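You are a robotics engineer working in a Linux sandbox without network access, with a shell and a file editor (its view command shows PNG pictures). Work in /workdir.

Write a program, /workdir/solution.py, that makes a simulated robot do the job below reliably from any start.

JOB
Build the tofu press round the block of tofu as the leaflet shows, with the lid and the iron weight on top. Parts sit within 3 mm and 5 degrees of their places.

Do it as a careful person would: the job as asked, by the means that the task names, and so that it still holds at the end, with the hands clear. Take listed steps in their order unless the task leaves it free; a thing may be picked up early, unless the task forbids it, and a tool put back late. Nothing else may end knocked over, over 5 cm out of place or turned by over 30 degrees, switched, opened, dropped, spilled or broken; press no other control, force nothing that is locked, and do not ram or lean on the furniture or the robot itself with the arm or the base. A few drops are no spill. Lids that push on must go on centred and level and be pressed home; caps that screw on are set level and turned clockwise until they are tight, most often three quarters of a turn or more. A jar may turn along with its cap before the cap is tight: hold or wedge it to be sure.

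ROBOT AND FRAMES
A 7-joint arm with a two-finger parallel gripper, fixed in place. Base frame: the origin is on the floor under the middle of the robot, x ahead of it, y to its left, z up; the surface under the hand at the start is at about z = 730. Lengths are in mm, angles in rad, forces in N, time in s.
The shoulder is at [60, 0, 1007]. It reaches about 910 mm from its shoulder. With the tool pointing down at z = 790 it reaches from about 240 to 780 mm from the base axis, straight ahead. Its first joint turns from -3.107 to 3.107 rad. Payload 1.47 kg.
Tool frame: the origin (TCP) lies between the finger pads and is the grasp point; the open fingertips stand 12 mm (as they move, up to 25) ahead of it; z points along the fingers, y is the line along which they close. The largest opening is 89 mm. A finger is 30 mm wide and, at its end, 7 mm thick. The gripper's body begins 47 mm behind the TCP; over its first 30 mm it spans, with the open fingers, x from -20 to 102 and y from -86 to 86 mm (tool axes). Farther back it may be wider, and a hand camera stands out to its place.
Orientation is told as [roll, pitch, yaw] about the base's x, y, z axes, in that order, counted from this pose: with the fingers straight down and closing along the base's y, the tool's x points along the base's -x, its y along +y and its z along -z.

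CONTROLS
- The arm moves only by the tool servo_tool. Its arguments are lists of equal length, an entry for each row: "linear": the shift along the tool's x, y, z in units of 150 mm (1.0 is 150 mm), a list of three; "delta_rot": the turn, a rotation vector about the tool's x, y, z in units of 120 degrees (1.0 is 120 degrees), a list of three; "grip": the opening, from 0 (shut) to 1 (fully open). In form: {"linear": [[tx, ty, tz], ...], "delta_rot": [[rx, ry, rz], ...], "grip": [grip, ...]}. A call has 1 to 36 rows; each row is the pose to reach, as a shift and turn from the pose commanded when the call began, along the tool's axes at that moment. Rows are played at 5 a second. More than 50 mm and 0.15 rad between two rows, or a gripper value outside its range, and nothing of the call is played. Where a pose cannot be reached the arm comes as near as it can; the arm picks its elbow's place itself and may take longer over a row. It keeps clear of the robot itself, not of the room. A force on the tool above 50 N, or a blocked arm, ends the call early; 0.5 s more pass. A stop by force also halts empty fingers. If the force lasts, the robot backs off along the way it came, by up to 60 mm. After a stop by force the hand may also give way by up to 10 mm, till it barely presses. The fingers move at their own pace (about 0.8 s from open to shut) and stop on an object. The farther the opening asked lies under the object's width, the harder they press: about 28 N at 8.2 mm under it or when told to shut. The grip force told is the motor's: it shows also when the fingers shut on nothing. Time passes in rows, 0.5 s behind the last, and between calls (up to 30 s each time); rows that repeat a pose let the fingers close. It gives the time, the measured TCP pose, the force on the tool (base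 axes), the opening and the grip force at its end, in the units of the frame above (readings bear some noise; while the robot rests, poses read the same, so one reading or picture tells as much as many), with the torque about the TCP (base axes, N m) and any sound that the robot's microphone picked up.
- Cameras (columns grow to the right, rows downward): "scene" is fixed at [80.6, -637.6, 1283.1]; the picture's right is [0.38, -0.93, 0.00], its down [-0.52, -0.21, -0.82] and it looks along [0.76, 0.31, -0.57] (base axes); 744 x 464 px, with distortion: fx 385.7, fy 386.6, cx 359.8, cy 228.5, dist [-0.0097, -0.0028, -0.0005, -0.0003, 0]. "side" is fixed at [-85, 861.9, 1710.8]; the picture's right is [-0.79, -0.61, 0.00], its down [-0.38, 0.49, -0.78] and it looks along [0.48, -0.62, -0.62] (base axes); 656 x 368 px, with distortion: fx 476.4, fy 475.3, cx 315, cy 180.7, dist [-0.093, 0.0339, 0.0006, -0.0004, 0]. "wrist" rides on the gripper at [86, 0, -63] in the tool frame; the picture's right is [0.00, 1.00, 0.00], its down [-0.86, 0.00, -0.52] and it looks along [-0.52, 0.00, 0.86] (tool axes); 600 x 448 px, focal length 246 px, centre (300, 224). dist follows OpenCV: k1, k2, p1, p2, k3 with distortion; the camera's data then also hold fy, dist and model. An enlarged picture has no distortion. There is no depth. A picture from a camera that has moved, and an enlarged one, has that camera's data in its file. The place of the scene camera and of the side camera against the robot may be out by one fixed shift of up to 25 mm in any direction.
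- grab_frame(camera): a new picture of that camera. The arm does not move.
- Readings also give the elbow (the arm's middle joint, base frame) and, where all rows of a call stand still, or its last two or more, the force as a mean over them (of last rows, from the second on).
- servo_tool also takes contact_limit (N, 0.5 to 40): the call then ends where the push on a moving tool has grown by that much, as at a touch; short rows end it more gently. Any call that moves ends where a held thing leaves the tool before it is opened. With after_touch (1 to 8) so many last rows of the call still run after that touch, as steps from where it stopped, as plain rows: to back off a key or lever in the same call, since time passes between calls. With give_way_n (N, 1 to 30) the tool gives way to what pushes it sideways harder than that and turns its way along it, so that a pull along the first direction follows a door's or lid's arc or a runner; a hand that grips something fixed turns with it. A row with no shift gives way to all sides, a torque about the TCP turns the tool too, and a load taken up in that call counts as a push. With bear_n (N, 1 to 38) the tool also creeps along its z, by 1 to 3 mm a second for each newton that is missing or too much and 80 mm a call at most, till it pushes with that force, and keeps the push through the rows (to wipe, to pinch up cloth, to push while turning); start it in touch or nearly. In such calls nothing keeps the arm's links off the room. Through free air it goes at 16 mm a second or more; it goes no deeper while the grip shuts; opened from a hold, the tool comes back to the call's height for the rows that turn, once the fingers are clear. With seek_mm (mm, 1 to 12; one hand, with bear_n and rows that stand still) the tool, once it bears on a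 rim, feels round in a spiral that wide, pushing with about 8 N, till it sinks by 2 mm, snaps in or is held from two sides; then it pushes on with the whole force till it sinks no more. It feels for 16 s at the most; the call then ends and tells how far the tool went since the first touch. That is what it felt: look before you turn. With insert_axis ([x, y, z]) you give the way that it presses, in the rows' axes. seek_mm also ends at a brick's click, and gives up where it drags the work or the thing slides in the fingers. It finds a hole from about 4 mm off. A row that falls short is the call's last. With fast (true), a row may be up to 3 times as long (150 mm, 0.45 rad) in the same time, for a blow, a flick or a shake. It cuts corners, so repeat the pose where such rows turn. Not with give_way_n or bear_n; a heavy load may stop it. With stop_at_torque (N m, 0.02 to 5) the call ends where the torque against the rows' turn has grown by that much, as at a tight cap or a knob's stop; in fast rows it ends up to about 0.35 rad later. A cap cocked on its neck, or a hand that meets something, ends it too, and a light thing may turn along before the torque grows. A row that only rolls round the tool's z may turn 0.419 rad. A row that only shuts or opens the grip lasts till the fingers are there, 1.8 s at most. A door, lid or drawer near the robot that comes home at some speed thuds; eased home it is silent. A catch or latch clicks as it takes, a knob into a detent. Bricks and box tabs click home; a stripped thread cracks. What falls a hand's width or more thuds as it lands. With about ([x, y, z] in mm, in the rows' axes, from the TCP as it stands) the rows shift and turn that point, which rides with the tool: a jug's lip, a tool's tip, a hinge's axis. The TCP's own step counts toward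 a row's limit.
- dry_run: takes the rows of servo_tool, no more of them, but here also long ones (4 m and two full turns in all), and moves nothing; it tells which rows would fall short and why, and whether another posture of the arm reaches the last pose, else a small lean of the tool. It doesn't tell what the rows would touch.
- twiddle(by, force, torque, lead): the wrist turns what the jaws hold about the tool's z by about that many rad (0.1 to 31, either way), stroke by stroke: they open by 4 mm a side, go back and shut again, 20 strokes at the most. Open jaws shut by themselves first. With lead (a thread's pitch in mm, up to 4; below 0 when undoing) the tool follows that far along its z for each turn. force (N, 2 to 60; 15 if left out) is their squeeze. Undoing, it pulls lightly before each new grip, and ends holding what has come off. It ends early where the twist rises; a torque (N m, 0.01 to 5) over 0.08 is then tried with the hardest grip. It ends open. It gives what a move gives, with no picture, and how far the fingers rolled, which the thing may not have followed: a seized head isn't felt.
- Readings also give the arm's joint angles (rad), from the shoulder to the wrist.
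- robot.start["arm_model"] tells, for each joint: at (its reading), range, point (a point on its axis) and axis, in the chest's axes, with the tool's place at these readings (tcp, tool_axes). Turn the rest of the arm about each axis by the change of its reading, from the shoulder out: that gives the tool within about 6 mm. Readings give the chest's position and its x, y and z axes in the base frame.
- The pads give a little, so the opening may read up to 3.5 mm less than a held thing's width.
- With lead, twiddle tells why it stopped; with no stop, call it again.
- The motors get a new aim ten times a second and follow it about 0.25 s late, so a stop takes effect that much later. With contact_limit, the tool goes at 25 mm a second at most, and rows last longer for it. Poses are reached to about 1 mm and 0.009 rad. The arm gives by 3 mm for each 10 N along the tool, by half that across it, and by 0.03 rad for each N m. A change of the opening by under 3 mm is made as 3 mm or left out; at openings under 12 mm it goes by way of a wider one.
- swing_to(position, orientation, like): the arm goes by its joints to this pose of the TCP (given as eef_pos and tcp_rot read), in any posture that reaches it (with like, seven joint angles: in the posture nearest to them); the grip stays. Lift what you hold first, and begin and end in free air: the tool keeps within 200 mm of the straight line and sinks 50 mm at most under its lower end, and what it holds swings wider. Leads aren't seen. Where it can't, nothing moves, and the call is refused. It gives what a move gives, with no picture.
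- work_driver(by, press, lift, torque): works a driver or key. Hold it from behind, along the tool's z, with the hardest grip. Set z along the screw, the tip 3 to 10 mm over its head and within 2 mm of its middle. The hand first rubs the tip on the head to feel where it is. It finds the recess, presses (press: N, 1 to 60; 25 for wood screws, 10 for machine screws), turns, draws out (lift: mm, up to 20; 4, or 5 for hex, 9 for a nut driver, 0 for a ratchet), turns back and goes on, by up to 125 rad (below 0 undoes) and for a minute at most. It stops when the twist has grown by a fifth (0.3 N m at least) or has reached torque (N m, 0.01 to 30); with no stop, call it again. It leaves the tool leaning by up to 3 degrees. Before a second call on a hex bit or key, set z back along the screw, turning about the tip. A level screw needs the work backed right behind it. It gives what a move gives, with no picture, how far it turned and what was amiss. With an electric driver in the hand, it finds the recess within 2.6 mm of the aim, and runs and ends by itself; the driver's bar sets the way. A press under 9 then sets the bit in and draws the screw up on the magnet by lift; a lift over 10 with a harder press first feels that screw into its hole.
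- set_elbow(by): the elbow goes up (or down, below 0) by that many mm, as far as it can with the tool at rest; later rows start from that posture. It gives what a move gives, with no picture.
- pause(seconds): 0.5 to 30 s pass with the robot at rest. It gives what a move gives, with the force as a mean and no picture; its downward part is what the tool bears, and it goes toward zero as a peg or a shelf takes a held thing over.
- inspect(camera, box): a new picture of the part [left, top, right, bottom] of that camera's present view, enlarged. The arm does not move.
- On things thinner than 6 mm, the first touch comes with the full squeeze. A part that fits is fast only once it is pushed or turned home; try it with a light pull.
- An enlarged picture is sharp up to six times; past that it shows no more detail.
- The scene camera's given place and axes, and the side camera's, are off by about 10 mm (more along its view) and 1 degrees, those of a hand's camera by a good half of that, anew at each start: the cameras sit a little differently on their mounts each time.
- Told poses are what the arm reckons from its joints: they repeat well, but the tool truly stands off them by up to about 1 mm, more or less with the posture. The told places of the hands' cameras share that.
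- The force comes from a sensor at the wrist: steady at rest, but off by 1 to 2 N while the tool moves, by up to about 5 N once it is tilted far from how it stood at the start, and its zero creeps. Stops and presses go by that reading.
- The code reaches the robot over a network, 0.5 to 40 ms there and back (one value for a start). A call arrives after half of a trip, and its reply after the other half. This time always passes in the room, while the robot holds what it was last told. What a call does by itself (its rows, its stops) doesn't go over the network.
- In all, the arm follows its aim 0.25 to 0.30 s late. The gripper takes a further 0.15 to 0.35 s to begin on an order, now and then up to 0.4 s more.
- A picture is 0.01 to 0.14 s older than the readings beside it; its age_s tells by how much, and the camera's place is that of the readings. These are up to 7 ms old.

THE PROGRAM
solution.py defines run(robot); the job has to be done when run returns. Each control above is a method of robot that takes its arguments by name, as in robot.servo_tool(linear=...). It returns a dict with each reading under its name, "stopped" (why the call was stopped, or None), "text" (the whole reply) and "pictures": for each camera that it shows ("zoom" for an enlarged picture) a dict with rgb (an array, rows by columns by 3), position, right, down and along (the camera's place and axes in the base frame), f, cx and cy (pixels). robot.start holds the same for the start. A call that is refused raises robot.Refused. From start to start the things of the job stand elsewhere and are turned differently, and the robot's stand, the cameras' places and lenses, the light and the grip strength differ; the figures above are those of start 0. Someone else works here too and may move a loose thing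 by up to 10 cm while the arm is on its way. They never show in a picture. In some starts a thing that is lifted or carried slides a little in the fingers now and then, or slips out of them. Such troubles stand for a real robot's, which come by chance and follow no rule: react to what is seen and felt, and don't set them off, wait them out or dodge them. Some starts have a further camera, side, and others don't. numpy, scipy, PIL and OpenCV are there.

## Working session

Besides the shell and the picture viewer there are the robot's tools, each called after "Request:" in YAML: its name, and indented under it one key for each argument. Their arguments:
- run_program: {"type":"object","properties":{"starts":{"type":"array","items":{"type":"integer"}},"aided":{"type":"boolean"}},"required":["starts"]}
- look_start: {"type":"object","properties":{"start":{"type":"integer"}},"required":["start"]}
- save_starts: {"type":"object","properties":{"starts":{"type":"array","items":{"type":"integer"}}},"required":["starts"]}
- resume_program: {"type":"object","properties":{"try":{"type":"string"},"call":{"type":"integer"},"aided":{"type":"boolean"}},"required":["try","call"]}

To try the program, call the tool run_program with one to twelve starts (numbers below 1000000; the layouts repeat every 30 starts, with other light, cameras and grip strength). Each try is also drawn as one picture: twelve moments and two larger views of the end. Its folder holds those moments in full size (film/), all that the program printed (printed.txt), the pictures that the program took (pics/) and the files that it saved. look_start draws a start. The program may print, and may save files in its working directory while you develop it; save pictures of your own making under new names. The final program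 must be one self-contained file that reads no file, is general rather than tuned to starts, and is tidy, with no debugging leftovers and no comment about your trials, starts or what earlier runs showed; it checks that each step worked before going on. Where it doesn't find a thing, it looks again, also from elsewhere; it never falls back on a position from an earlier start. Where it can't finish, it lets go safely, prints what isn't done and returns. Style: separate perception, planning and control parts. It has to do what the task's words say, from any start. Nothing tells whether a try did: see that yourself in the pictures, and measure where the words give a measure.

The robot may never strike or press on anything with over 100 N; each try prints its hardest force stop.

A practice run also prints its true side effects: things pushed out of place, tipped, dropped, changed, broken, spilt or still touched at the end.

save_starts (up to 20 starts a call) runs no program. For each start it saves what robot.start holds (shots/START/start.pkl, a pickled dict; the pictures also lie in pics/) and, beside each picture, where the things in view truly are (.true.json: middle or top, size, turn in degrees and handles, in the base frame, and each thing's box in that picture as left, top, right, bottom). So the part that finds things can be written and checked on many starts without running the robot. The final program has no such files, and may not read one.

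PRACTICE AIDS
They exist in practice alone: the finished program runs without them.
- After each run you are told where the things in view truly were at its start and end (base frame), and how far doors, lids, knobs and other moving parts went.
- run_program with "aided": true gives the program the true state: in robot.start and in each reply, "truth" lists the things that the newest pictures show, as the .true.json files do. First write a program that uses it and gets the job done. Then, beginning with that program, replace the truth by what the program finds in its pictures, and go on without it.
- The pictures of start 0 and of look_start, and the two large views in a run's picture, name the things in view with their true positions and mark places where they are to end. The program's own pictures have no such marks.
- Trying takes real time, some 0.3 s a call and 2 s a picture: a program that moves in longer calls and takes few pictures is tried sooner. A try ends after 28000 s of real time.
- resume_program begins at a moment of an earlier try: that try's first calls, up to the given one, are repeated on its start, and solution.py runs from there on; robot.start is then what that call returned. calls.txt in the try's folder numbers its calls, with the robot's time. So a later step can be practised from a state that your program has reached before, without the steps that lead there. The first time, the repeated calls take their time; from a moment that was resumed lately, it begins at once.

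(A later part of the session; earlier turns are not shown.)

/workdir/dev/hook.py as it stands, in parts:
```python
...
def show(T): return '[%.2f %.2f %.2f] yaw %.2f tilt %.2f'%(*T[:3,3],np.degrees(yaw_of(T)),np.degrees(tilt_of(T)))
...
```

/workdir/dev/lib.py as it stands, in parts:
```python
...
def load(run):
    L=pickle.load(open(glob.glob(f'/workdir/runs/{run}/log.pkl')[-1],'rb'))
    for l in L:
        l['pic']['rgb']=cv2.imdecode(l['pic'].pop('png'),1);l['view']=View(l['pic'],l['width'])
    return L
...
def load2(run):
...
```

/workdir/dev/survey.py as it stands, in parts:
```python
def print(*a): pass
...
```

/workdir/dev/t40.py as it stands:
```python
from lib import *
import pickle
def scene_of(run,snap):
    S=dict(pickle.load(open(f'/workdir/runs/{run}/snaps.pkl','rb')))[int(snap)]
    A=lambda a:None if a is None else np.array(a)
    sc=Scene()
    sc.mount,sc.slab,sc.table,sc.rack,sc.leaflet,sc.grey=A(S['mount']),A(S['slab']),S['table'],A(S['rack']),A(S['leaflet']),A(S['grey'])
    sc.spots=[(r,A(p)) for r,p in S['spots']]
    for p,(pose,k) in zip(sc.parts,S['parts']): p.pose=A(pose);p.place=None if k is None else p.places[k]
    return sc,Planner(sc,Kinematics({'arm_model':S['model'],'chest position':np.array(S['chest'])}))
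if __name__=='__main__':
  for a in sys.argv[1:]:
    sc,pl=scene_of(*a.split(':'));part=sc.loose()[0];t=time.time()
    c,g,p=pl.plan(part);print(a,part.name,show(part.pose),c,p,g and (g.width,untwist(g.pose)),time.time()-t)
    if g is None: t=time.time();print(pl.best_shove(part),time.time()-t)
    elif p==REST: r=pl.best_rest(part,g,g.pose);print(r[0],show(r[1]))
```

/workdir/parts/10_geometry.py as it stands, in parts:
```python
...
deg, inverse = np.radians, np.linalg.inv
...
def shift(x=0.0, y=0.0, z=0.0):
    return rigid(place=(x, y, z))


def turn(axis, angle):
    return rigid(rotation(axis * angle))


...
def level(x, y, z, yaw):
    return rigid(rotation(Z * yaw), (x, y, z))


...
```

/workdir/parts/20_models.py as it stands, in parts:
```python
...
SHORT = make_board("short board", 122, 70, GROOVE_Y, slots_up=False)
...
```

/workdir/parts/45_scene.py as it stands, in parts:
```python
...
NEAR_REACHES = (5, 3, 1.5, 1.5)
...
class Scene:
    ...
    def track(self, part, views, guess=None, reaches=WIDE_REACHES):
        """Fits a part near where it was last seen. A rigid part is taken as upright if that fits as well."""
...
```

```bash
cd /workdir/dev; cat > t51.py <<'E'
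from t40 import *
P,F=load2('054_start120');S=pickle.load(open('/workdir/runs/054_start120/snaps.pkl','rb'))
sc,pl=scene_of('054_start120',S[-1][0])
print([ {k:t[k] for k in ('centre','yaw','tilt','foot_top_z')} for t in P[-19]['truth'] if 'short' in t['name']])
A,B=[p for p in sc.boards if p.shape is SHORT]
print(show(A.pose),show(B.pose))
for views in ([p['view'] for p in P[-21:-18]],[p['view'] for p in P[-6:]]):
  best=[]
  for ra in (-25,-15,15,25):
    for rb in (-8,0,8):
        A.pose=level(606,338,783,deg(-122))@turn(X,deg(ra))@shift(z=35);B.pose=level(615,319,773,deg(-122))@turn(X,deg(rb))@shift(z=35)
        for _ in range(2):
            fa=sc.track(A,views,None,NEAR_REACHES);A.pose=fa.pose;fb=sc.track(B,views,None,NEAR_REACHES);B.pose=fb.pose
        best.append((fa.score+fb.score,ra,rb,round(fa.score,2),round(fb.score,2),show(A.pose),show(B.pose),A.pose,B.pose))
  best.sort(key=lambda b:-b[0]);print(best[0][:7])
  a,b=best[0][7:];A.pose=B.pose=None
  print('alone',sc.track(A,views,a,NEAR_REACHES).score,sc.track(B,views,b,NEAR_REACHES).score)
E
PYTHONPATH=$PYTHONPATH:/workdir python3 t51.py
```

```text
[{'centre': [606.0, 338.0, 783.0], 'yaw': -122.0, 'tilt': 27, 'foot_top_z': [750.0, 816.0]}, {'centre': [615.0, 319.0, 773.0], 'yaw': -122.0, 'tilt': 8, 'foot_top_z': [738.0, 809.0]}]
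[612.61 320.00 807.93] yaw -121.45 tilt 0.04 [605.87 337.25 819.50] yaw -122.20 tilt 0.06
(np.float64(1.5424637721390024), -25, -8, np.float64(0.73), np.float64(0.82), '[619.18 329.78 814.23] yaw -121.58 tilt 26.94', '[618.71 316.22 807.94] yaw -121.76 tilt 5.21')
alone 0.7243712120115277 0.4904721389941974
(np.float64(1.3094107189968995), -25, -8, np.float64(0.55), np.float64(0.76), '[618.52 329.40 813.76] yaw -121.64 tilt 26.79', '[618.70 315.81 806.32] yaw -121.64 tilt 8.75')
alone 0.5263517947118646 0.5361329476272078
```

```bash
cd /workdir && wc -l parts/*.py && cat mk.sh && cat parts/80_job.py
```

```text
   115 parts/10_geometry.py
   212 parts/20_models.py
   196 parts/30_fit.py
    57 parts/35_colour.py
   187 parts/40_find.py
   385 parts/45_scene.py
    93 parts/50_kin.py
   145 parts/55_grips.py
   257 parts/60_plan.py
   163 parts/70_arm.py
   467 parts/80_job.py
  2277 total
#!/bin/bash
# mk.sh [final]
cd /workdir
python3 - "$@" <<'P'
import glob,sys
s='\n\n\n'.join(open(f).read().strip('\n') for f in sorted(glob.glob('parts/*.py')))+'\n'
if 'final' not in sys.argv: s+=open('dev/hook.py').read()
for a in sys.argv[1:]:
    if a!='final': s+=open(a).read()
compile(s,'solution.py','exec');open('solution.py','w').write(s)
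P
# =============================================================================
# The job
# =============================================================================

SURVEY = ((-30, 90), (-330, 90), (-250, 270), (30, 270), (330, 270), (250, 90))
SLAB_VIEWS = ((90, -25, 290), (130, 10, 230), (180, 0, 290), (270, -25, 290), (270, 30, 270))
SURVEY_HEIGHT = 1100.0
CARRY_HEIGHT = 118.0
LOOKING_OPENING = 14.0
TOFU_SQUEEZE = 7.0
LIGHT_TOUCH = 2.0
MAX_MOVES = 60


class Job:
    def __init__(self, robot):
        self.arm = Arm(robot)
        self.scene = Scene()
        self.planner = Planner(self.scene, self.arm.kinematics)
        self.surveyed = False
        self.part = self.grip = self.purpose = self.grasp = None
        self.holding, self.unloaded, self.mishaps = False, 0.0, 0

    # ---- moving

    def fingers_hold(self):
        """Whether the part is between the fingers. Tofu is held so lightly that its weight has to tell."""
        arm, width = self.arm, self.grip.width
        if self.part.shape is TOFU:
            return arm.reading["grasp_force"] > 0.8 or self.unloaded - arm.force[2] > 1.8
        return arm.reading["grasp_force"] > 1.5 and -5 < arm.width - width < 6

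    def felt(self, stopped):
        """Follows the held part through a move, and notices when it is gone."""
        if self.holding:
            self.part.pose = self.arm.pose @ inverse(self.grasp)
            if not self.fingers_hold():
                self.arm.settle()
            if not self.fingers_hold():
                self.holding = False
                raise Trouble(f"the {self.part.name} slipped out of the fingers")
        return stopped

    def follow(self, path):
        stopped = self.felt(self.arm.follow(path))
        if stopped == FELL_SHORT:
            self.unfold()
        if stopped:
            raise Trouble(f"a move was {stopped}")

    def is_high(self):
        return self.arm.pose[2, 3] > self.scene.table + 220

    def unfold(self):
        """Brings a twisted arm back into its plain posture, high over the table. At a joint's end it rises bit by bit."""
        arm = self.arm
        for _ in range(40):
            path = self.planner.rise(arm.aim, max(SURVEY_HEIGHT - arm.pose[2, 3], 1))
            if self.felt(arm.follow(path, contact_limit=10.0)) != FELL_SHORT or self.is_high():
                break
        if self.is_high():
            outward = unit(arm.pose[:2, 3])
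            arm.swing(tool_pose((*outward * 480, SURVEY_HEIGHT), np.arctan2(-outward[1], -outward[0])))
            self.felt(None)

    def go(self, target):
        path = self.planner.route(self.arm.aim, target, self.arm.opening, self.part if self.holding else None)
        if path is None:
            raise Trouble("there is no clear way")
        self.follow(path)

    def creep(self, target, limit):
        """A short straight move that ends at a touch. Returns whether there was one."""
        arm, before = self.arm, self.arm.force
        stopped = self.felt(arm.follow(arm.kinematics.path(arm.aim, target, 5), contact_limit=limit))
        return bool(stopped) or np.linalg.norm(arm.force - before) > limit

    def rise(self, height):
        if height > 1:
            self.follow(self.planner.rise(self.arm.aim, height))

    # ---- looking

    def look(self, shape, pose, margin=12.0):
        return self.arm.close_up(shape.corners(pose), self.scene.mount, margin)

    def wide_view(self):
        view = self.arm.picture()
        if self.holding:
            view.load = self.part.shape.boxes(view.tool @ inverse(self.grasp), 4.0)
        return view

    def stand_back(self):
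        """Rises for wide views. Empty fingers are then nearly shut, so that they hide the least."""
        self.rise(self.scene.table + 220 - self.arm.pose[2, 3])
        if not self.holding:
            self.arm.opening = LOOKING_OPENING

    def survey(self, nudge=0.0):
        """Wide views of the whole table."""
        arm, views = self.arm, []
        self.stand_back()
        self.follow(self.planner.rise(arm.aim, max(SURVEY_HEIGHT - arm.pose[2, 3], 1), 30))
        for y, yaw in SURVEY:
            pose = self.planner.within_reach(tool_pose((540 + nudge, y, SURVEY_HEIGHT - abs(nudge)), deg(yaw + nudge / 4)))
            if self.surveyed or not arm.swing(pose):
                self.go(pose)
            self.surveyed = True
            views.append(self.wide_view())
        return views

    def views_round(self, pose, distance=340):
        """Three views of a place on the table, from different sides."""
        self.stand_back()
        point, views = np.array([pose[0, 3], max(pose[1, 3], RIGHT_LIMIT), self.scene.table + 40]), []
        for yaw in np.arctan2(point[1], point[0]) + deg([100, 180, 260]):
            self.go(self.planner.within_reach(view_pose(point, yaw, 0, distance, 0.5 if self.holding else 0.25)))
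            views.append(self.wide_view())
        return views

    def calibrate(self):
        """Finds the slab, and with it the camera's mount. Returns the map of the table."""
        scene = self.scene
        for nudge in (0, 60, -60):
            wide_views, close_views = self.survey(nudge), []
            if scene.spot_slab(wide_views):
                for yaw, pitch, distance in SLAB_VIEWS:
                    self.go(self.planner.within_reach(view_pose(scene.slab[:3, 3], deg(yaw), deg(pitch), distance)))
                    close_views.append(self.look(SLAB, scene.slab, 25))
                if scene.calibrate(close_views, wide_views):
                    return TableMap(wide_views, scene.mount)
        raise Stuck("the slab was not found")

    def search_on(self, views=()):
        """Surveys the table anew for as long as something has no known place. Views just taken are used too."""
        scene = self.scene
        for nudge in (60, -60, 0):
            if scene.missing():
                scene.find_missing(TableMap([*views, *self.survey(nudge)], scene.mount))
                views = ()
        if scene.missing():
            raise Stuck(f"the {scene.missing()[0]} was not found")

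    def take_stock(self, pose):
        """Looks afresh at everything round a place where something went amiss."""
        scene, held = self.scene, self.part if self.holding else None
        views = self.views_round(pose)
        table_map = TableMap(views, scene.mount, area_round(pose, 250))
        scene.forget_moved(views, pose, held)
        scene.find_missing(table_map, margin=0.1)
        if not scene.press_lost:
            scene.forget_knocked(views)
        self.search_on(views)
        for part in scene.loose():
            if part is not held and part.shape is scene.loose()[0].shape:
                scene.adopt(part)

    def sight(self, part, views):
        """Fits a loose part afresh; if it lies askew, to the earlier views as well."""
        views.append(self.look(part.shape, part.pose, 20))
        fit = self.scene.track(part, views[-1:])
        if fit.score < 0.55:
            raise Trouble(f"the {part.name} is not where it was")
        if tilt_of(fit.pose) > deg(10) and len(views) > 1:
            fit = self.scene.track(part, views, fit.pose, NEAR_REACHES)
        part.pose = fit.pose

    def sight_held(self):
        """Finds how the part lies between the fingers. Returns whether it was made out."""
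        part = self.part
        view = self.look(part.shape, part.pose)
        self.felt(None)
        fit = self.scene.track_held(part, view, self.grip)
        if fit is None or fit.score < 0.4:
            return False
        part.pose, self.grasp = fit.pose, inverse(fit.pose) @ view.tool
        return True

    def sight_press(self):
        """Fits the press afresh from where the hand is. Returns the views that show it, if there are any."""
        views = [self.look(SLAB, self.scene.slab)]
        return views if self.scene.track_press(views) else []

    def sight_press_from_above(self):
        """From straight above, an error in height does not pass for one sideways."""
        scene = self.scene
        for _ in range(2):
            self.rise(scene.table + 150 - self.arm.pose[2, 3])
            self.go(self.planner.overhead_view())
            views = self.sight_press()
            if views:
                scene.track_slab(views)
                return views
            self.take_stock(scene.slab)
        return self.sight_press_from_round()

    def sight_press_from_round(self):
        views = self.views_round(self.scene.slab, 270)
        self.scene.track_press(views)
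        self.scene.track_slab(views)
        return views

    # ---- taking and letting go

    def approach(self, part, grip):
        """Brings the open fingers round a part, looking at it on the way."""
        self.arm.opening, views = grip.opening, []
        for distance in (120, 50, 18)[:2 + grip.shallow]:
            self.go(self.planner.within_reach(backed(grip.tool(part), distance), 3))
            self.sight(part, views)
        if not self.arm.kinematics.reaches(grip.tool(part), 0.0):
            raise Trouble(f"the {part.name} lies farther off than it seemed")
        if self.creep(grip.tool(part), 3.0) and gap(self.arm.pose, grip.tool(part))[0] > 3.5:
            raise Trouble(f"the fingers met something on their way to the {part.name}")

    def take(self):
        arm, part, grip = self.arm, self.part, self.grip
        part.failed_grips.append(grip.pose)
        self.approach(part, grip)
        self.unloaded = arm.force[2]
        if arm.grip(grip.width - TOFU_SQUEEZE if part.shape is TOFU else 0) or not self.fingers_hold():
            arm.grip(arm.opening)
        if not self.fingers_hold():
            raise Trouble(f"the {part.name} is not between the fingers")
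        part.failed_grips.pop()
        part.pose, grip.settle = part.pose @ grip.settle, np.eye(4)
        self.holding, self.grasp, self.mishaps = True, inverse(part.pose) @ arm.pose, 0

    def lift(self):
        self.rise(self.scene.table + CARRY_HEIGHT - self.part.corners()[:, 2].min())
        self.sight_held()

    def release(self):
        """Opens the fingers and draws them back the way they came."""
        parting, self.holding, self.grip = self.grip.parting, False, None
        self.arm.let_go(parting)
        self.creep(self.planner.within_reach(backed(self.arm.aim, 30), 1), 8.0)
        self.rise(45)

    def drag(self):
        """Slides the tofu nearer. Where it only shifts in the fingers, the move goes on."""
        arm = self.arm
        end = self.planner.best_drag(self.part, self.grip, self.grasp)[1]
        for _ in range(0 if end is None else 8):
            stopped = arm.follow(arm.kinematics.path(arm.aim, end, 8, inverse(self.grasp)), contact_limit=8.0)
            self.part.pose = arm.pose @ inverse(self.grasp)
            if not stopped or "left the tool" not in stopped or not self.fingers_hold():
                break
        self.release()

    def set_down(self):
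        """Sets the held part on a bare spot of the table, from where it can be taken with a better grip."""
        rest = self.planner.best_rest(self.part, self.grip, self.grasp)[1]
        if rest is None:
            raise Stuck(f"there is no place to set the {self.part.name} down")
        self.go(self.planner.within_reach(raised(rest, 90) @ self.grasp))
        for height in (30, 8):
            self.sight_held()
            self.creep(raised(rest, height) @ self.grasp, 3.0)
        self.felt(self.arm.lower(self.arm.aim, 16, LIGHT_TOUCH))
        self.release()
        self.part.pose = rest
        if np.abs(rest[2, :3]).max() < 0.99:
            self.part.pose = None
            self.take_stock(rest)

    def rub(self, part, move):
        """Draws the shut fingertips over a part's upper face, so that it slides with them."""
        arm, tool = self.arm, self.planner.best_touch(part, move)[1]
        if tool is None:
            raise Stuck(f"the {part.name} cannot be reached")
        arm.opening, steps = 0, max(10, int(np.linalg.norm(move) / 4.2))
        self.go(raised(tool, 45))
        if not self.creep(tool, 3.0):
            arm.lower(arm.aim, 12, LIGHT_TOUCH)
            arm.rub(np.outer(np.clip(np.arange(-4, steps + 3) / steps, 0, 1), move), 3.5)
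        self.rise(50)

    def shove(self):
        """Slides a part that cannot be gripped where it lies into the open. Either way it is then looked for anew."""
        part, move = self.part, self.planner.best_shove(self.part)[1]
        part.shoves += 1
        if part.shoves > 5:
            raise Stuck(f"the {part.name} cannot be gripped where it lies")
        if move is not None:
            self.rub(part, move)
            part.pose = shift(*move) @ part.pose
        expected, part.pose = part.pose, None
        self.take_stock(expected)

    # ---- building in

    def line_up(self, choice, height):
        """Holds the part at a height over its place, as the pictures of both show it."""
        for _ in range(4):
            if self.creep(raised(self.planner.goal(*choice), height) @ self.grasp, 3.0):
                return False
            if not (self.sight_held() and self.sight_press()):
                return False
            distance, angle = gap(self.part.pose, raised(self.planner.goal(*choice), height))
            if distance < 2.0 and angle < 0.012:
                return True
        return distance < 3.0 and angle < 0.025

    def seat(self, choice, beside):
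        """Lowers the part till it bears, wiggling it if it catches, and looks whether it is home."""
        arm, part, goal, handling = self.arm, self.part, self.planner.goal(*choice), HANDLING[self.part.shape]
        foot = -Z * (SLOT_DEPTH if part.shape is SHORT else part.shape.size[2])
        miss = carry(goal, foot) + beside - carry(part.pose, foot)
        top = rigid(arm.aim[:3, :3], arm.pose[:3, 3] + miss * (1, 1, 0))
        floor = top[2, 3] + miss[2] - handling.overshoot
        self.felt(arm.lower(top, top[2, 3] - floor, LIGHT_TOUCH))
        for radius in (1.8, 2.4):
            if part.shape is not TOFU and arm.pose[2, 3] > top[2, 3] - 11:
                self.felt(arm.wiggle(radius, 2.5))
        if part.shape in BOARDS or arm.pose[2, 3] > floor + 3:
            self.felt(arm.lower(arm.aim, max(arm.pose[2, 3] - floor, 1.5), handling.push))
        if part.shape in (LID, RING) and is_home(part.shape, part.pose, goal):
            return True
        return self.sight_held() and self.sight_press() and is_home(part.shape, part.pose, self.planner.goal(*choice))

    def insert(self):
        """Puts the held part into its place. Returns False if that cannot be done with this grip.

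        A part that stays caught is tried again a little toward its lower side.
        """
        part, hovers, beside = self.part, HANDLING[self.part.shape].hovers, np.zeros(3)
        for _ in range(5):
            choice = self.planner.best_place(part, self.grip, self.grasp)[1]
            if choice is None:
                break
            self.go(self.planner.within_reach(raised(self.planner.goal(*choice), hovers[0] + 25) @ self.grasp, 3))
            if not self.sight_press():
                self.take_stock(self.scene.slab)
            elif all(self.line_up(choice, height) for height in hovers):
                if self.seat(choice, beside):
                    self.release()
                    return True
                if part.shape is not TOFU and tilt_of(part.pose) > deg(1):
                    beside += 1.3 * unit(part.pose[:3, 2] * (1, 1, 0))
            self.lift()
        return False

    def check(self, part):
        """Looks whether the part that was let go sits in its place; if in doubt, from other sides too."""
        scene = self.scene
        views = self.sight_press_from_above() if part.shape in (LID, RING) else self.sight_press()
        if not scene.confirm(part, views) and not scene.confirm(part, views + self.sight_press_from_round()):
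            part.misfits += 1
            raise Trouble(f"the {part.name} does not sit in its place")

    def sight_tofu(self):
        """Looks straight down into the press; if in doubt, from other sides too. Returns the tofu's miss."""
        views = self.sight_press_from_above()
        miss = self.scene.tofu_miss(views)
        return self.scene.tofu_miss(views + self.sight_press_from_round()) if miss is None else miss

    def centre_tofu(self):
        """Sees to it that the tofu lies in the middle, clear of where the boards go down.

        It gives a little before it follows the fingers; how much, each nudge tells.
        """
        tofu, give, way = self.scene.tofu, 2.8, NONE
        for allowed in (1.7, 1.2, 1.4, 1.6, 1.8, 2.2, 2.6):
            miss = self.sight_tofu()
            if miss is None:
                tofu.place = tofu.pose = None
                raise Trouble("the tofu is no longer on the slab")
            if np.linalg.norm(miss) < allowed:
                return
            give, way = np.clip(give - 0.8 * miss @ way, 1.0, 6.0), -unit(miss)
            self.rub(tofu, give * way - miss)
        raise Trouble("the tofu is not in the middle")

    def inspect_press(self):
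        """A last look from all sides, with the hand clear."""
        scene, views = self.scene, self.sight_press_from_round()
        for part in (*scene.boards, scene.ring):
            if not (scene.track_seated(part, views) and is_home(part.shape, part.pose, scene.slab @ part.place, 1.35)):
                part.place = None
                raise Stuck(f"the {part.name} has left its place")

    # ---- the order of work

    def choose(self):
        """The next part in the leaflet's order, and how to grip it; of two like boards, the easier one."""
        loose = self.scene.loose()
        plans = [(*self.planner.plan(part), part) for part in loose if part.shape is loose[0].shape]
        _, self.grip, self.purpose, self.part = min(plans, key=lambda plan: plan[0])

    def move(self):
        """Takes the next part, unless one is still in the fingers, and brings it a step on."""
        if not self.holding:
            if self.arm.twisted:
                self.unfold()
            self.search_on()
            if self.scene.tofu_shows():
                self.centre_tofu()
            self.choose()
            if self.grip is None:
                self.shove()
                return
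            self.take()
        if self.purpose == DRAG:
            self.drag()
            return
        self.lift()
        if self.purpose == INSERT and self.mishaps < 4 and self.insert():
            self.check(self.part)
        else:
            self.purpose = REST
            self.set_down()

    def recover(self):
        """After a mishap with empty fingers: draws back and finds out where things are now."""
        if self.grip and self.arm.opening < self.grip.parting:
            self.arm.grip(self.grip.parting)
        self.creep(self.planner.within_reach(backed(self.arm.aim, 40), 1), 10.0)
        self.take_stock(self.scene.slab if self.part.pose is None else self.part.pose)

    def explore(self):
        scene = self.scene
        table_map = self.calibrate()
        scene.spots = table_map.bare_spots(scene.table, scene.grey)
        scene.find_missing(table_map)
        self.search_on()

    def build(self):
        unsure = False
        for _ in range(MAX_MOVES):
            try:
                if unsure:
                    self.recover()
                    unsure = False
                if not self.scene.loose():
                    self.inspect_press()
                    return
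                self.move()
            except Trouble as trouble:
                print(f"Trying again: {trouble}.")
                self.mishaps += 1
                unsure = not self.holding
        raise Stuck("too many tries failed")

    def give_up(self):
        """Leaves the hand empty and clear of the table."""
        arm = self.arm
        with contextlib.suppress(Trouble, Stuck):
            if self.holding and self.purpose != DRAG:
                self.lift()
                self.set_down()
        with contextlib.suppress(Trouble):
            if self.holding:
                arm.follow(arm.kinematics.path(arm.aim, raised(arm.aim, -350), 5), contact_limit=3.0)
                self.release()
            arm.follow(self.planner.rise(arm.aim, 100))


def run(robot):
    job = Job(robot)
    try:
        job.explore()
        job.build()
        print("Done: the press is built, with the lid and the weight on top.")
    except (Stuck, Trouble) as reason:
        job.give_up()
        print(f"Not done, because {reason}. Not in place:", ", ".join(part.name for part in job.scene.loose()))
```

```bash
cd /workdir && cat parts/55_grips.py parts/60_plan.py
```

```text
# =============================================================================
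# Planning: the ways to hold each part
# =============================================================================

TWO_WAYS, ALL_ROUND = deg([0, 180]), deg(np.arange(0, 360, 15))
PAD = np.array([(x, 0, z) for x in np.linspace(-15, 15, 31) for z in np.linspace(-36, 0, 37)])
FLAT_DEPTH = 7.3


class Handling:
    """How a kind of part is gripped from above and put in.

    width: across the grip. opening: on the way in. top, depth: the fingers reach
    that deep under that height. offsets, spins: the grips to choose from; the first offset
    is the best, which for a long board is one that lets the camera see down its end.
    hovers: the heights over its place at which it is lined up. push, overshoot: it is
    seated with that force at most, and aimed that far under its place.
    """

    def __init__(self, width, opening, top, depth, offsets, spins, hovers, push, overshoot):
        self.width, self.opening, self.top, self.depth = width, opening, top, depth
        self.offsets, self.spins, self.hovers, self.push, self.overshoot = offsets, spins, hovers, push, overshoot


HANDLING = {
    TOFU: Handling(56, FULL_OPENING, 0, 38, (0, -8, 8), TWO_WAYS, (45, 12), 2.0, 2.0),
    LONG: Handling(9, 36, 0, 15.5, (-20, -30, 0, 15, 30), TWO_WAYS, (70, 14), 10.0, 1.8),
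    SHORT: Handling(9, 36, 0, 15.5, (0,), TWO_WAYS, (80, 41), 10.0, 1.8),
    LID: Handling(18, 50, PEG_HEIGHT, 38, (0,), ALL_ROUND, (60, 30), 2.0, 0.0),
    RING: Handling(56, FULL_OPENING, 0, 23, (0,), ALL_ROUND, (68, 14), 3.0, 0.5),
}


class Grip:
    """A way to hold a part.

    pose: the tool in the part's frame. width: between the pads. opening, parting: on
    the way in and out. settle: how the part moves as the fingers shut on it.
    shallow: only the fingertips hold it.
    """

    def __init__(self, shape, pose, width, opening, parting, cost, settle=np.eye(4), shallow=False):
        self.shape, self.pose, self.cost, self.settle, self.shallow = shape, pose, cost, settle, shallow
        self.width, self.opening, self.parting = width, opening, parting
        self.play = 0.03 if shallow else 0.02 if shape is TOFU else 0.005

    def tool(self, part):
        return part.pose @ self.settle @ self.pose

    def squared(self, pose):
        """The nearest tool pose in the part's frame at which both pads lie flat on it."""
        on_barrel = self.shape in (LID, RING) and abs(self.pose[2, 1]) < 0.5
        across = unit(pose[:3, 1] * (1, 1, 0)) if on_barrel else self.pose[:3, 1]
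        slip = self.pose[:3, 3] @ self.pose[:3, 1] - pose[:3, 3] @ across
        return rigid(rotation(np.cross(pose[:3, 1], across)) @ pose[:3, :3], pose[:3, 3] + slip * across)


def pinch(width, depth, backward, pitch):
    """The tool over a face at z = 0 that its fingers pass by `depth`, and the x of the pad's points below the face."""
    pose = tool_pose(NONE, np.pi * backward, deg(pitch))
    pad = carry(pose, PAD + Z * fingertip(width))
    drop = -depth - pad[:, 2].min()
    return raised(pose, drop), pad[pad[:, 2] + drop < 0, 0]


def pitch_cost(pitch):
    return 0.4 * abs(pitch) - 0.3 * min(pitch, 0)


def top_grips(shape):
    """Grips from above, with which a part can go into its place. The fingers may tip a board toward them."""
    handling = HANDLING[shape]
    leans = (0, -3, 3, -5, 5, -7, 7, -10, 10) if shape in BOARDS else (0,)
    for pitch in range(-10, 56, 5):
        pose, bite = pinch(handling.width, handling.depth + 2 * abs(np.sin(deg(pitch))), False, pitch)
        for offset, spin, lean in itertools.product(handling.offsets, handling.spins, leans):
            tipped = about((0, -np.sign(lean) * THICKNESS / 2, -shape.size[2]), turn(X, deg(lean)))
            yield Grip(shape, level(0, 0, handling.top, spin) @ shift(offset - bite.mean()) @ pose, handling.width,
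                       handling.opening, handling.width + 12,
                       pitch_cost(pitch) + 0.2 * abs(offset - handling.offsets[0]) + 2.0 * abs(lean), tipped)


def fingertip_touches():
    """The (cost, pose) pairs of the shut fingers just over the middle of a face."""
    for pitch, spin in itertools.product((0, 15, 30, 45), ALL_ROUND[::6]):
        pose, bite = pinch(0, 1.0, False, pitch)
        yield pitch_cost(pitch), turn(Z, spin) @ shift(-bite.mean(), 0, 6) @ pose


def flat_grips(board):
    """Grips on a board that lies on a face: across its height, or across the tab between a slot and its end.

    A board held by a tab can be turned upright.
    """
    length, _, height = board.size
    tab = length / 2 - board.slot_x - SLOT_WIDTH / 2
    outward = Z if board.slots_up else -Z
    for side, backward, pitch in itertools.product((-1, 1), (False, True), range(-25, 61, 5)):
        normal = Y * side
        face = rigid(np.c_[np.cross(Z, normal), Z, normal], normal * THICKNESS / 2 - Z * height / 2)
        pose, bite = pinch(height, FLAT_DEPTH, backward, pitch)
        for offset in (0, -20, 20):
            yield Grip(board, face @ shift(offset - bite.mean()) @ pose, height, FULL_OPENING, FULL_OPENING,
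                       pitch_cost(pitch) + 0.25 * abs(offset), shallow=True)
        pose, bite = pinch(tab, FLAT_DEPTH, backward, pitch)
        for end in (-1, 1):
            place = normal * THICKNESS / 2 + X * end * (length - tab) / 2 - Z * SLOT_DEPTH
            face = rigid(np.c_[outward, np.cross(normal, outward), normal], place)
            start = max(2.5, 14 - np.ptp(bite) / 2) if board.slots_up else 2.5
            yield Grip(board, face @ shift(start - bite.min()) @ pose, tab, tab + 2.8, tab + 2.8,
                       15 + 0.1 * abs(pitch) - 0.3 * min(pitch, 0), shallow=True)


def edge_grips(shape):
    """Grips across the thickness of a part that stands or leans on an edge."""
    normal, is_round = shape.thin_way, shape is RING
    width = normal @ shape.size
    opening = min(width + 24, FULL_OPENING)
    for angle in ALL_ROUND[::1 if is_round else 6]:
        outward = rotation(normal * angle) @ X
        along = np.cross(normal, outward)
        reach, span = (RING_RADIUS, 0) if is_round else np.abs([outward @ shape.size, along @ shape.size]) / 2
        edge = rigid(np.c_[along, normal, outward], outward * reach - Z * shape.size[2] / 2)
        pitches = (0,) if is_round else range(-45, 46, 15)
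        for backward, pitch, offset in itertools.product((False, True), pitches, {0, -0.6 * span, 0.6 * span}):
            pose, bite = pinch(width, 34 if shape is TOFU else 22, backward, pitch)
            yield Grip(shape, edge @ shift(offset - bite.mean()) @ pose, width, opening, opening,
                       0.3 * abs(pitch) + 0.2 * abs(offset) + 0.1 * reach)


def dragging_grips(tofu):
    """Grips that reach farther than one that lifts: near the tofu's end, leaning over it, or at a slant.

    Fingers that shut at a slant turn the tofu.
    """
    breadth, depth = tofu.size[1], 40.0
    for pitch, roll in itertools.product(range(0, 61, 10), (0, -15, 15, -21, 21, -26, 26)):
        cos, sin = np.cos(deg(roll)), abs(np.sin(deg(roll)))
        width = breadth * cos + depth * sin
        pose, bite = pinch(width, (depth * cos - breadth * sin) / 2, False, pitch)
        pose = shift(-bite.mean(), 0, -depth / 2) @ turn(X, deg(roll)) @ pose
        for offset, slant, spin in itertools.product((0, 20, 35), (0, -12, 12, -24, 24), TWO_WAYS):
            end = turn(Z, spin) @ shift(offset)
            cost = 0.2 * pitch + 0.5 * abs(roll) + 0.1 * offset + 0.6 * abs(slant)
            yield Grip(tofu, end @ pose, width, FULL_OPENING, FULL_OPENING, cost, about(end[:3, 3], turn(Z, deg(slant))))
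# =============================================================================
# Planning: clearance, routes and the choice of a grip
# =============================================================================

INSERT, REST, DRAG = "insert", "rest", "drag"


def box_points(low, high, spacing):
    """Points on the faces of a box."""
    axes = [np.linspace(a, b, int(np.ceil((b - a) / spacing)) + 1) for a, b in zip(low, high)]
    grid = np.stack(np.meshgrid(*axes), -1).reshape(-1, 3)
    return grid[np.any(np.isclose(grid, low) | np.isclose(grid, high), axis=1)]


def solid_points(boxes, spacing):
    return np.vstack([carry(pose, box_points(-half, half, spacing)) for pose, half in boxes])


HAND_BODY = np.vstack([box_points((-20, -86, -77), (20, 86, -47), 18), box_points((20, -45, -90), (105, 45, -47), 18),
                       box_points((-55, -60, -170), (60, 60, -77), 25), box_points((-50, -50, -300), (50, 50, -170), 35)])


@functools.lru_cache(maxsize=64)
def hand_points(opening):
    return np.vstack([solid_points(finger_boxes(np.eye(4), opening), 8), HAND_BODY])


def clearance(points, boxes, table):
    """The least distance of the points from the boxes and the table; below zero where they collide."""
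    least = points[:, 2].min() - table
    low, high = points.min(0), points.max(0)
    for pose, half in boxes:
        if np.linalg.norm(np.clip(pose[:3, 3], low, high) - pose[:3, 3]) - np.linalg.norm(half) < least:
            least = min(least, box_distances(points, pose, half).min())
    return least


def cheapest(options, further_cost, bound=np.inf):
    """The (cost, choice) pair that is cheapest once its further cost, which takes time to work out, is added."""
    best = bound, None
    for cost, choice in sorted(options, key=lambda option: option[0]):
        if cost >= best[0]:
            break
        cost += further_cost(choice)
        if cost < best[0]:
            best = cost, choice
    return best


class Planner:
    def __init__(self, scene, kinematics):
        self.scene, self.kinematics = scene, kinematics

    def room(self, points, poses, without=()):
        cloud = np.vstack([carry(pose, points) for pose in poses])
        return clearance(cloud, self.scene.boxes(without), self.scene.table)

    # ---- routes

    def within_reach(self, tool, margin=8.0):
        """The pose, moved toward the robot or away from it as far as its reach calls for."""
        far, near = self.kinematics.margins(tool)
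        way = unit((self.kinematics.shoulder - tool[:3, 3]) * (1, 1, 0)) * (1 if far < near else -1)
        for distance in range(0, 300, 2):
            pose = shift(*way * distance) @ tool
            if self.kinematics.spare_reach(pose) >= margin:
                return pose
        return tool

    def rise(self, tool, height, step=12.0):
        """A path straight up, which bends only where the reach ends."""
        heights = np.linspace(0, height, int(height / step) + 2)[1:]
        return [self.within_reach(raised(tool, h), 2.5) for h in heights]

    def route(self, start, end, opening, part=None, step=30.0):
        """A path for the hand, and the part that it holds, that is within reach and keeps clear; or None."""
        points, held = hand_points(opening), np.eye(4)
        if part is not None:
            held = inverse(start) @ part.pose
            points = np.vstack([points, solid_points(part.shape.boxes(held), 15)])
        needed = min(15.0, *(self.room(points, [pose], [part]) - 2 for pose in (start, end)))
        reach = min(3.0, *(self.kinematics.spare_reach(pose) - 0.5 for pose in (start, end)))
        best = 12.0, None
        for rise, radius in ((None, None), (0, None), (0, 620), (40, 620), (40, 520), (100, 520), (180, 450)):
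            stops = [start, end]
            if rise is not None:
                top = max(start[2, 3], end[2, 3]) + rise
                middle = [self.within_reach(self.at_radius(raised(p, top - p[2, 3]), radius)) for p in stops]
                stops = [start, *middle, end]
            path = [pose for a, b in zip(stops, stops[1:]) if gap(a, b)[0] > 1 or b is end
                    for pose in self.kinematics.path(a, b, step, held)]
            short = max(0, reach - min(map(self.kinematics.spare_reach, path)))
            short += 100 * max(0, max(abs(self.kinematics.wrist_turn(p)) for p in path[1:]) - 2.95)
            short += max(0, needed - min(self.room(points, path[i:i + 3], [part]) for i in range(0, len(path), 3)))
            if short < best[0]:
                best = short, path
            if short == 0:
                break
        return best[1]

    @staticmethod
    def at_radius(tool, radius):
        distance = np.hypot(*tool[:2, 3])
        if radius is None or distance <= radius:
            return tool
        return shift(*tool[:2, 3] * (radius / distance - 1)) @ tool

    # ---- what a pose costs

    def reach_cost(self, tools):
        """The cost of a set of tool poses to the arm; infinite if one is out of its reach."""
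        spare = min(map(self.kinematics.spare_reach, tools))
        wrist = max(abs(self.kinematics.wrist_turn(tool)) for tool in tools)
        tilted = any(tool[2, 2] > -np.cos(MAX_TOOL_TILT) or leans_toward_wall(tool) for tool in tools)
        if spare < 3 or wrist > MAX_WRIST_TURN or tilted:
            return np.inf
        return 0.6 * max(0, 18 - spare) + 4 * max(0, 7 - spare) + 8 * max(0, wrist - 2.0) + 0.5 * wrist

    def room_cost(self, tools, opening, part):
        """The cost of how near the hand comes to anything but the part; infinite if it collides."""
        room = self.room(hand_points(opening), tools, [part])
        return np.inf if room < 1.0 else 0.8 * max(0, 15 - room) + 3 * max(0, 4 - room)

    def pick_cost(self, part, grip):
        tool = grip.tool(part)
        if depth_inside(carry(tool, hand_points(grip.opening)), part.shape.boxes(part.pose)) > -1.0:
            return np.inf
        failures = sum(np.all(np.less(gap(grip.pose, pose), (12, 0.2))) for pose in part.failed_grips)
        way_in = [tool, raised(tool, 18), backed(tool, 25), backed(tool, 55)]
        if self.kinematics.margins(way_in[-1])[1] < 0:
            return np.inf
        return 20 * failures + self.room_cost(way_in, grip.opening, part)

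    # ---- where a held part can go: each gives the least cost, and the choice or None

    def goal(self, place, spin):
        return self.scene.slab @ place @ turn(Z, spin)

    def best_place(self, part, grip, grasp):
        """A free place in the press, and which way round the part goes in."""
        def tools(choice):
            tool = self.goal(*choice) @ grasp
            return [tool, raised(tool, HANDLING[part.shape].hovers[0] + 10), backed(tool, 30)]

        spins = ALL_ROUND if part.shape is RING else TWO_WAYS
        options = [(self.reach_cost(tools(choice)) + 8 - 0.01 * np.hypot(*self.goal(*choice)[:2, 3]), choice)
                   for choice in itertools.product(self.scene.free_places(part), spins)]
        return cheapest(options, lambda choice: self.room_cost(tools(choice), grip.parting, part))

    @staticmethod
    def attitudes(shape, grasp):
        """The (cost, attitude) pairs in which a held part can be left: upright, flat, or leaning so that it tips flat."""
        plain = [(80 * abs(roll), turn(X, roll * np.pi / 2)) for roll in ((0, 1, -1) if shape in BOARDS else (0,))]
        plain = [(cost, attitude) for cost, attitude in plain if (attitude @ grasp)[2, 2] < -np.cos(MAX_TOOL_TILT)]
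        if plain:
            return plain
        leaning = [turn(X, deg(roll)) @ tool_pose(NONE, 0, deg(pitch)) @ inverse(grasp)
                   for roll, pitch in itertools.product((-45, 45), (0, 20))]
        ups = [attitude[2, :3] @ shape.thin_way for attitude in leaning]
        return [(100, attitude) for attitude, up in zip(leaning, ups) if (up if shape is LID else abs(up)) > 0.6]

    def best_rest(self, part, grip, grasp):
        """A pose on a bare spot of the table; a board that cannot stand there is laid so that its tab is in reach."""
        shape, options = part.shape, []
        radius = np.hypot(*shape.size[::2]) / 2
        for detour, attitude in self.attitudes(shape, grasp):
            lying = shape.lying(attitude, self.scene.table)
            for (room, spot), yaw in itertools.product(self.scene.spots, ALL_ROUND[::2]):
                rest = level(*spot[:2], 0, yaw) @ lying
                tool = rest @ grasp
                cost = detour + self.reach_cost([tool, raised(tool, 90)]) + max(0, radius + 30 - room)
                cost += 2 * abs(self.kinematics.wrist_turn(tool))
                if detour and shape in BOARDS:
                    by_tab = tool_pose(spot, np.arctan2(rest[1, 2], rest[0, 2]), deg(50))
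                    cost += min(self.reach_cost([by_tab, backed(by_tab, 90)]), 100)
                if room > radius - 10:
                    options.append((cost, rest))

        def further_cost(rest):
            room = clearance(solid_points(shape.boxes(rest), 15), self.scene.boxes([part]), -np.inf)
            return np.inf if room < 15 else max(0, 50 - room) + self.room_cost([rest @ grasp], grip.parting, part)

        return cheapest(options, further_cost)

    def best_drag(self, part, grip, grasp):
        """A tool pose on the way to which the tofu slides nearer and turns its end to the robot."""
        start = part.pose @ grip.settle
        inward = unit((self.kinematics.shoulder - start[:3, 3]) * (1, 1, 0))
        outline, options = solid_points(part.shape.boxes(np.eye(4)), 15), []
        for distance, heading, yaw in itertools.product((30, 70, 120), deg([0, -35, 35]), deg([0, -20, 20, -40, 40])):
            end = shift(*rotation(Z * heading) @ inward * distance) @ start @ turn(Z, yaw)
            cost = 0.3 * (130 - distance * np.cos(heading)) + 25 * abs(end[:3, 1] @ inward)
            options.append((cost, end @ grasp))

        def further_cost(end):
            path = self.kinematics.path(start @ grasp, end, 8, inverse(grasp))
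            cloud = np.vstack([carry(tool @ inverse(grasp), outline) for tool in path[::3]])
            if clearance(cloud, self.scene.boxes([part]), -np.inf) < 5:
                return np.inf
            return self.reach_cost(path[2:]) + self.room_cost(path[::3], grip.parting, part)

        return cheapest(options, further_cost)

    def best_touch(self, part, move):
        """A tool pose from which the fingertips can bear on the upper face of a part and draw it along."""
        def way(tool):
            return [raised(tool, 45), *(shift(*move * share) @ tool for share in np.linspace(0, 1, 4))]

        face = level(*face_points(part.shape, part.pose).mean(0), yaw_of(part.pose))
        options = [(cost + self.reach_cost(way(face @ pose)), face @ pose) for cost, pose in fingertip_touches()]
        return cheapest(options, lambda tool: self.room_cost(way(tool), 0, part))

    def best_shove(self, part):
        """A shift that brings a part which lies flat into the open, and within easy reach."""
        points, boxes = solid_points(part.shape.boxes(part.pose), 12), self.scene.boxes([part])
        middle, options = middle_of(part.shape, part.pose), []
        needed = min(clearance(points, boxes, -np.inf), 5.0) - 2.0
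        for distance, heading in itertools.product((40, 80, 120), ALL_ROUND):
            move = rotation(Z * heading) @ X * distance
            rooms = [clearance(points + move * share, boxes, -np.inf) for share in np.linspace(0.1, 1, 6)]
            if min(rooms) > needed:
                beyond = max(0, abs(np.hypot(*(middle + move)[:2]) - 520) - 80)
                options.append((max(0, 60 - rooms[-1]) + 0.1 * distance + 0.4 * beyond, move))
        if abs(part.pose[2, :3] @ part.shape.thin_way) < np.cos(deg(35)):
            return np.inf, None
        return cheapest(options, lambda move: self.best_touch(part, move)[0])

    def overhead_view(self):
        """A tool pose whose camera stands straight over the slab, with the slab's long way across the picture."""
        slab = self.scene.slab
        tools = [view_pose(slab[:3, 3], yaw_of(slab) + deg(yaw), deg(15), 270, deg(16)) for yaw in (90, -90)]
        return self.within_reach(min(tools, key=lambda tool: abs(self.kinematics.wrist_turn(tool))))

    # ---- the choice of a grip

    def plan(self, part):
        """The cost, grip and purpose of the best next move of a part; the grip is None if there is none."""
        shape = part.shape
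        ways = [(0, INSERT, top_grips, self.best_place), (50, REST, top_grips, self.best_rest),
                (75, REST, edge_grips, self.best_rest)]
        if shape in BOARDS:
            ways.append((60, REST, flat_grips, self.best_rest))
        if shape is TOFU:
            ways.append((90, DRAG, dragging_grips, self.best_drag))
        best = np.inf, None, None
        for detour, purpose, grips, onward in ways:
            def further_cost(grip):
                cost = self.pick_cost(part, grip)
                return cost + onward(part, grip, grip.pose)[0] if cost < np.inf else cost

            if detour < best[0]:
                options = [(detour + grip.cost + self.reach_cost([grip.tool(part), raised(grip.tool(part), 15)]), grip)
                           for grip in grips(shape)]
                cost, grip = cheapest(options, further_cost, best[0])
                if grip is not None:
                    best = cost, grip, purpose
        return best
```

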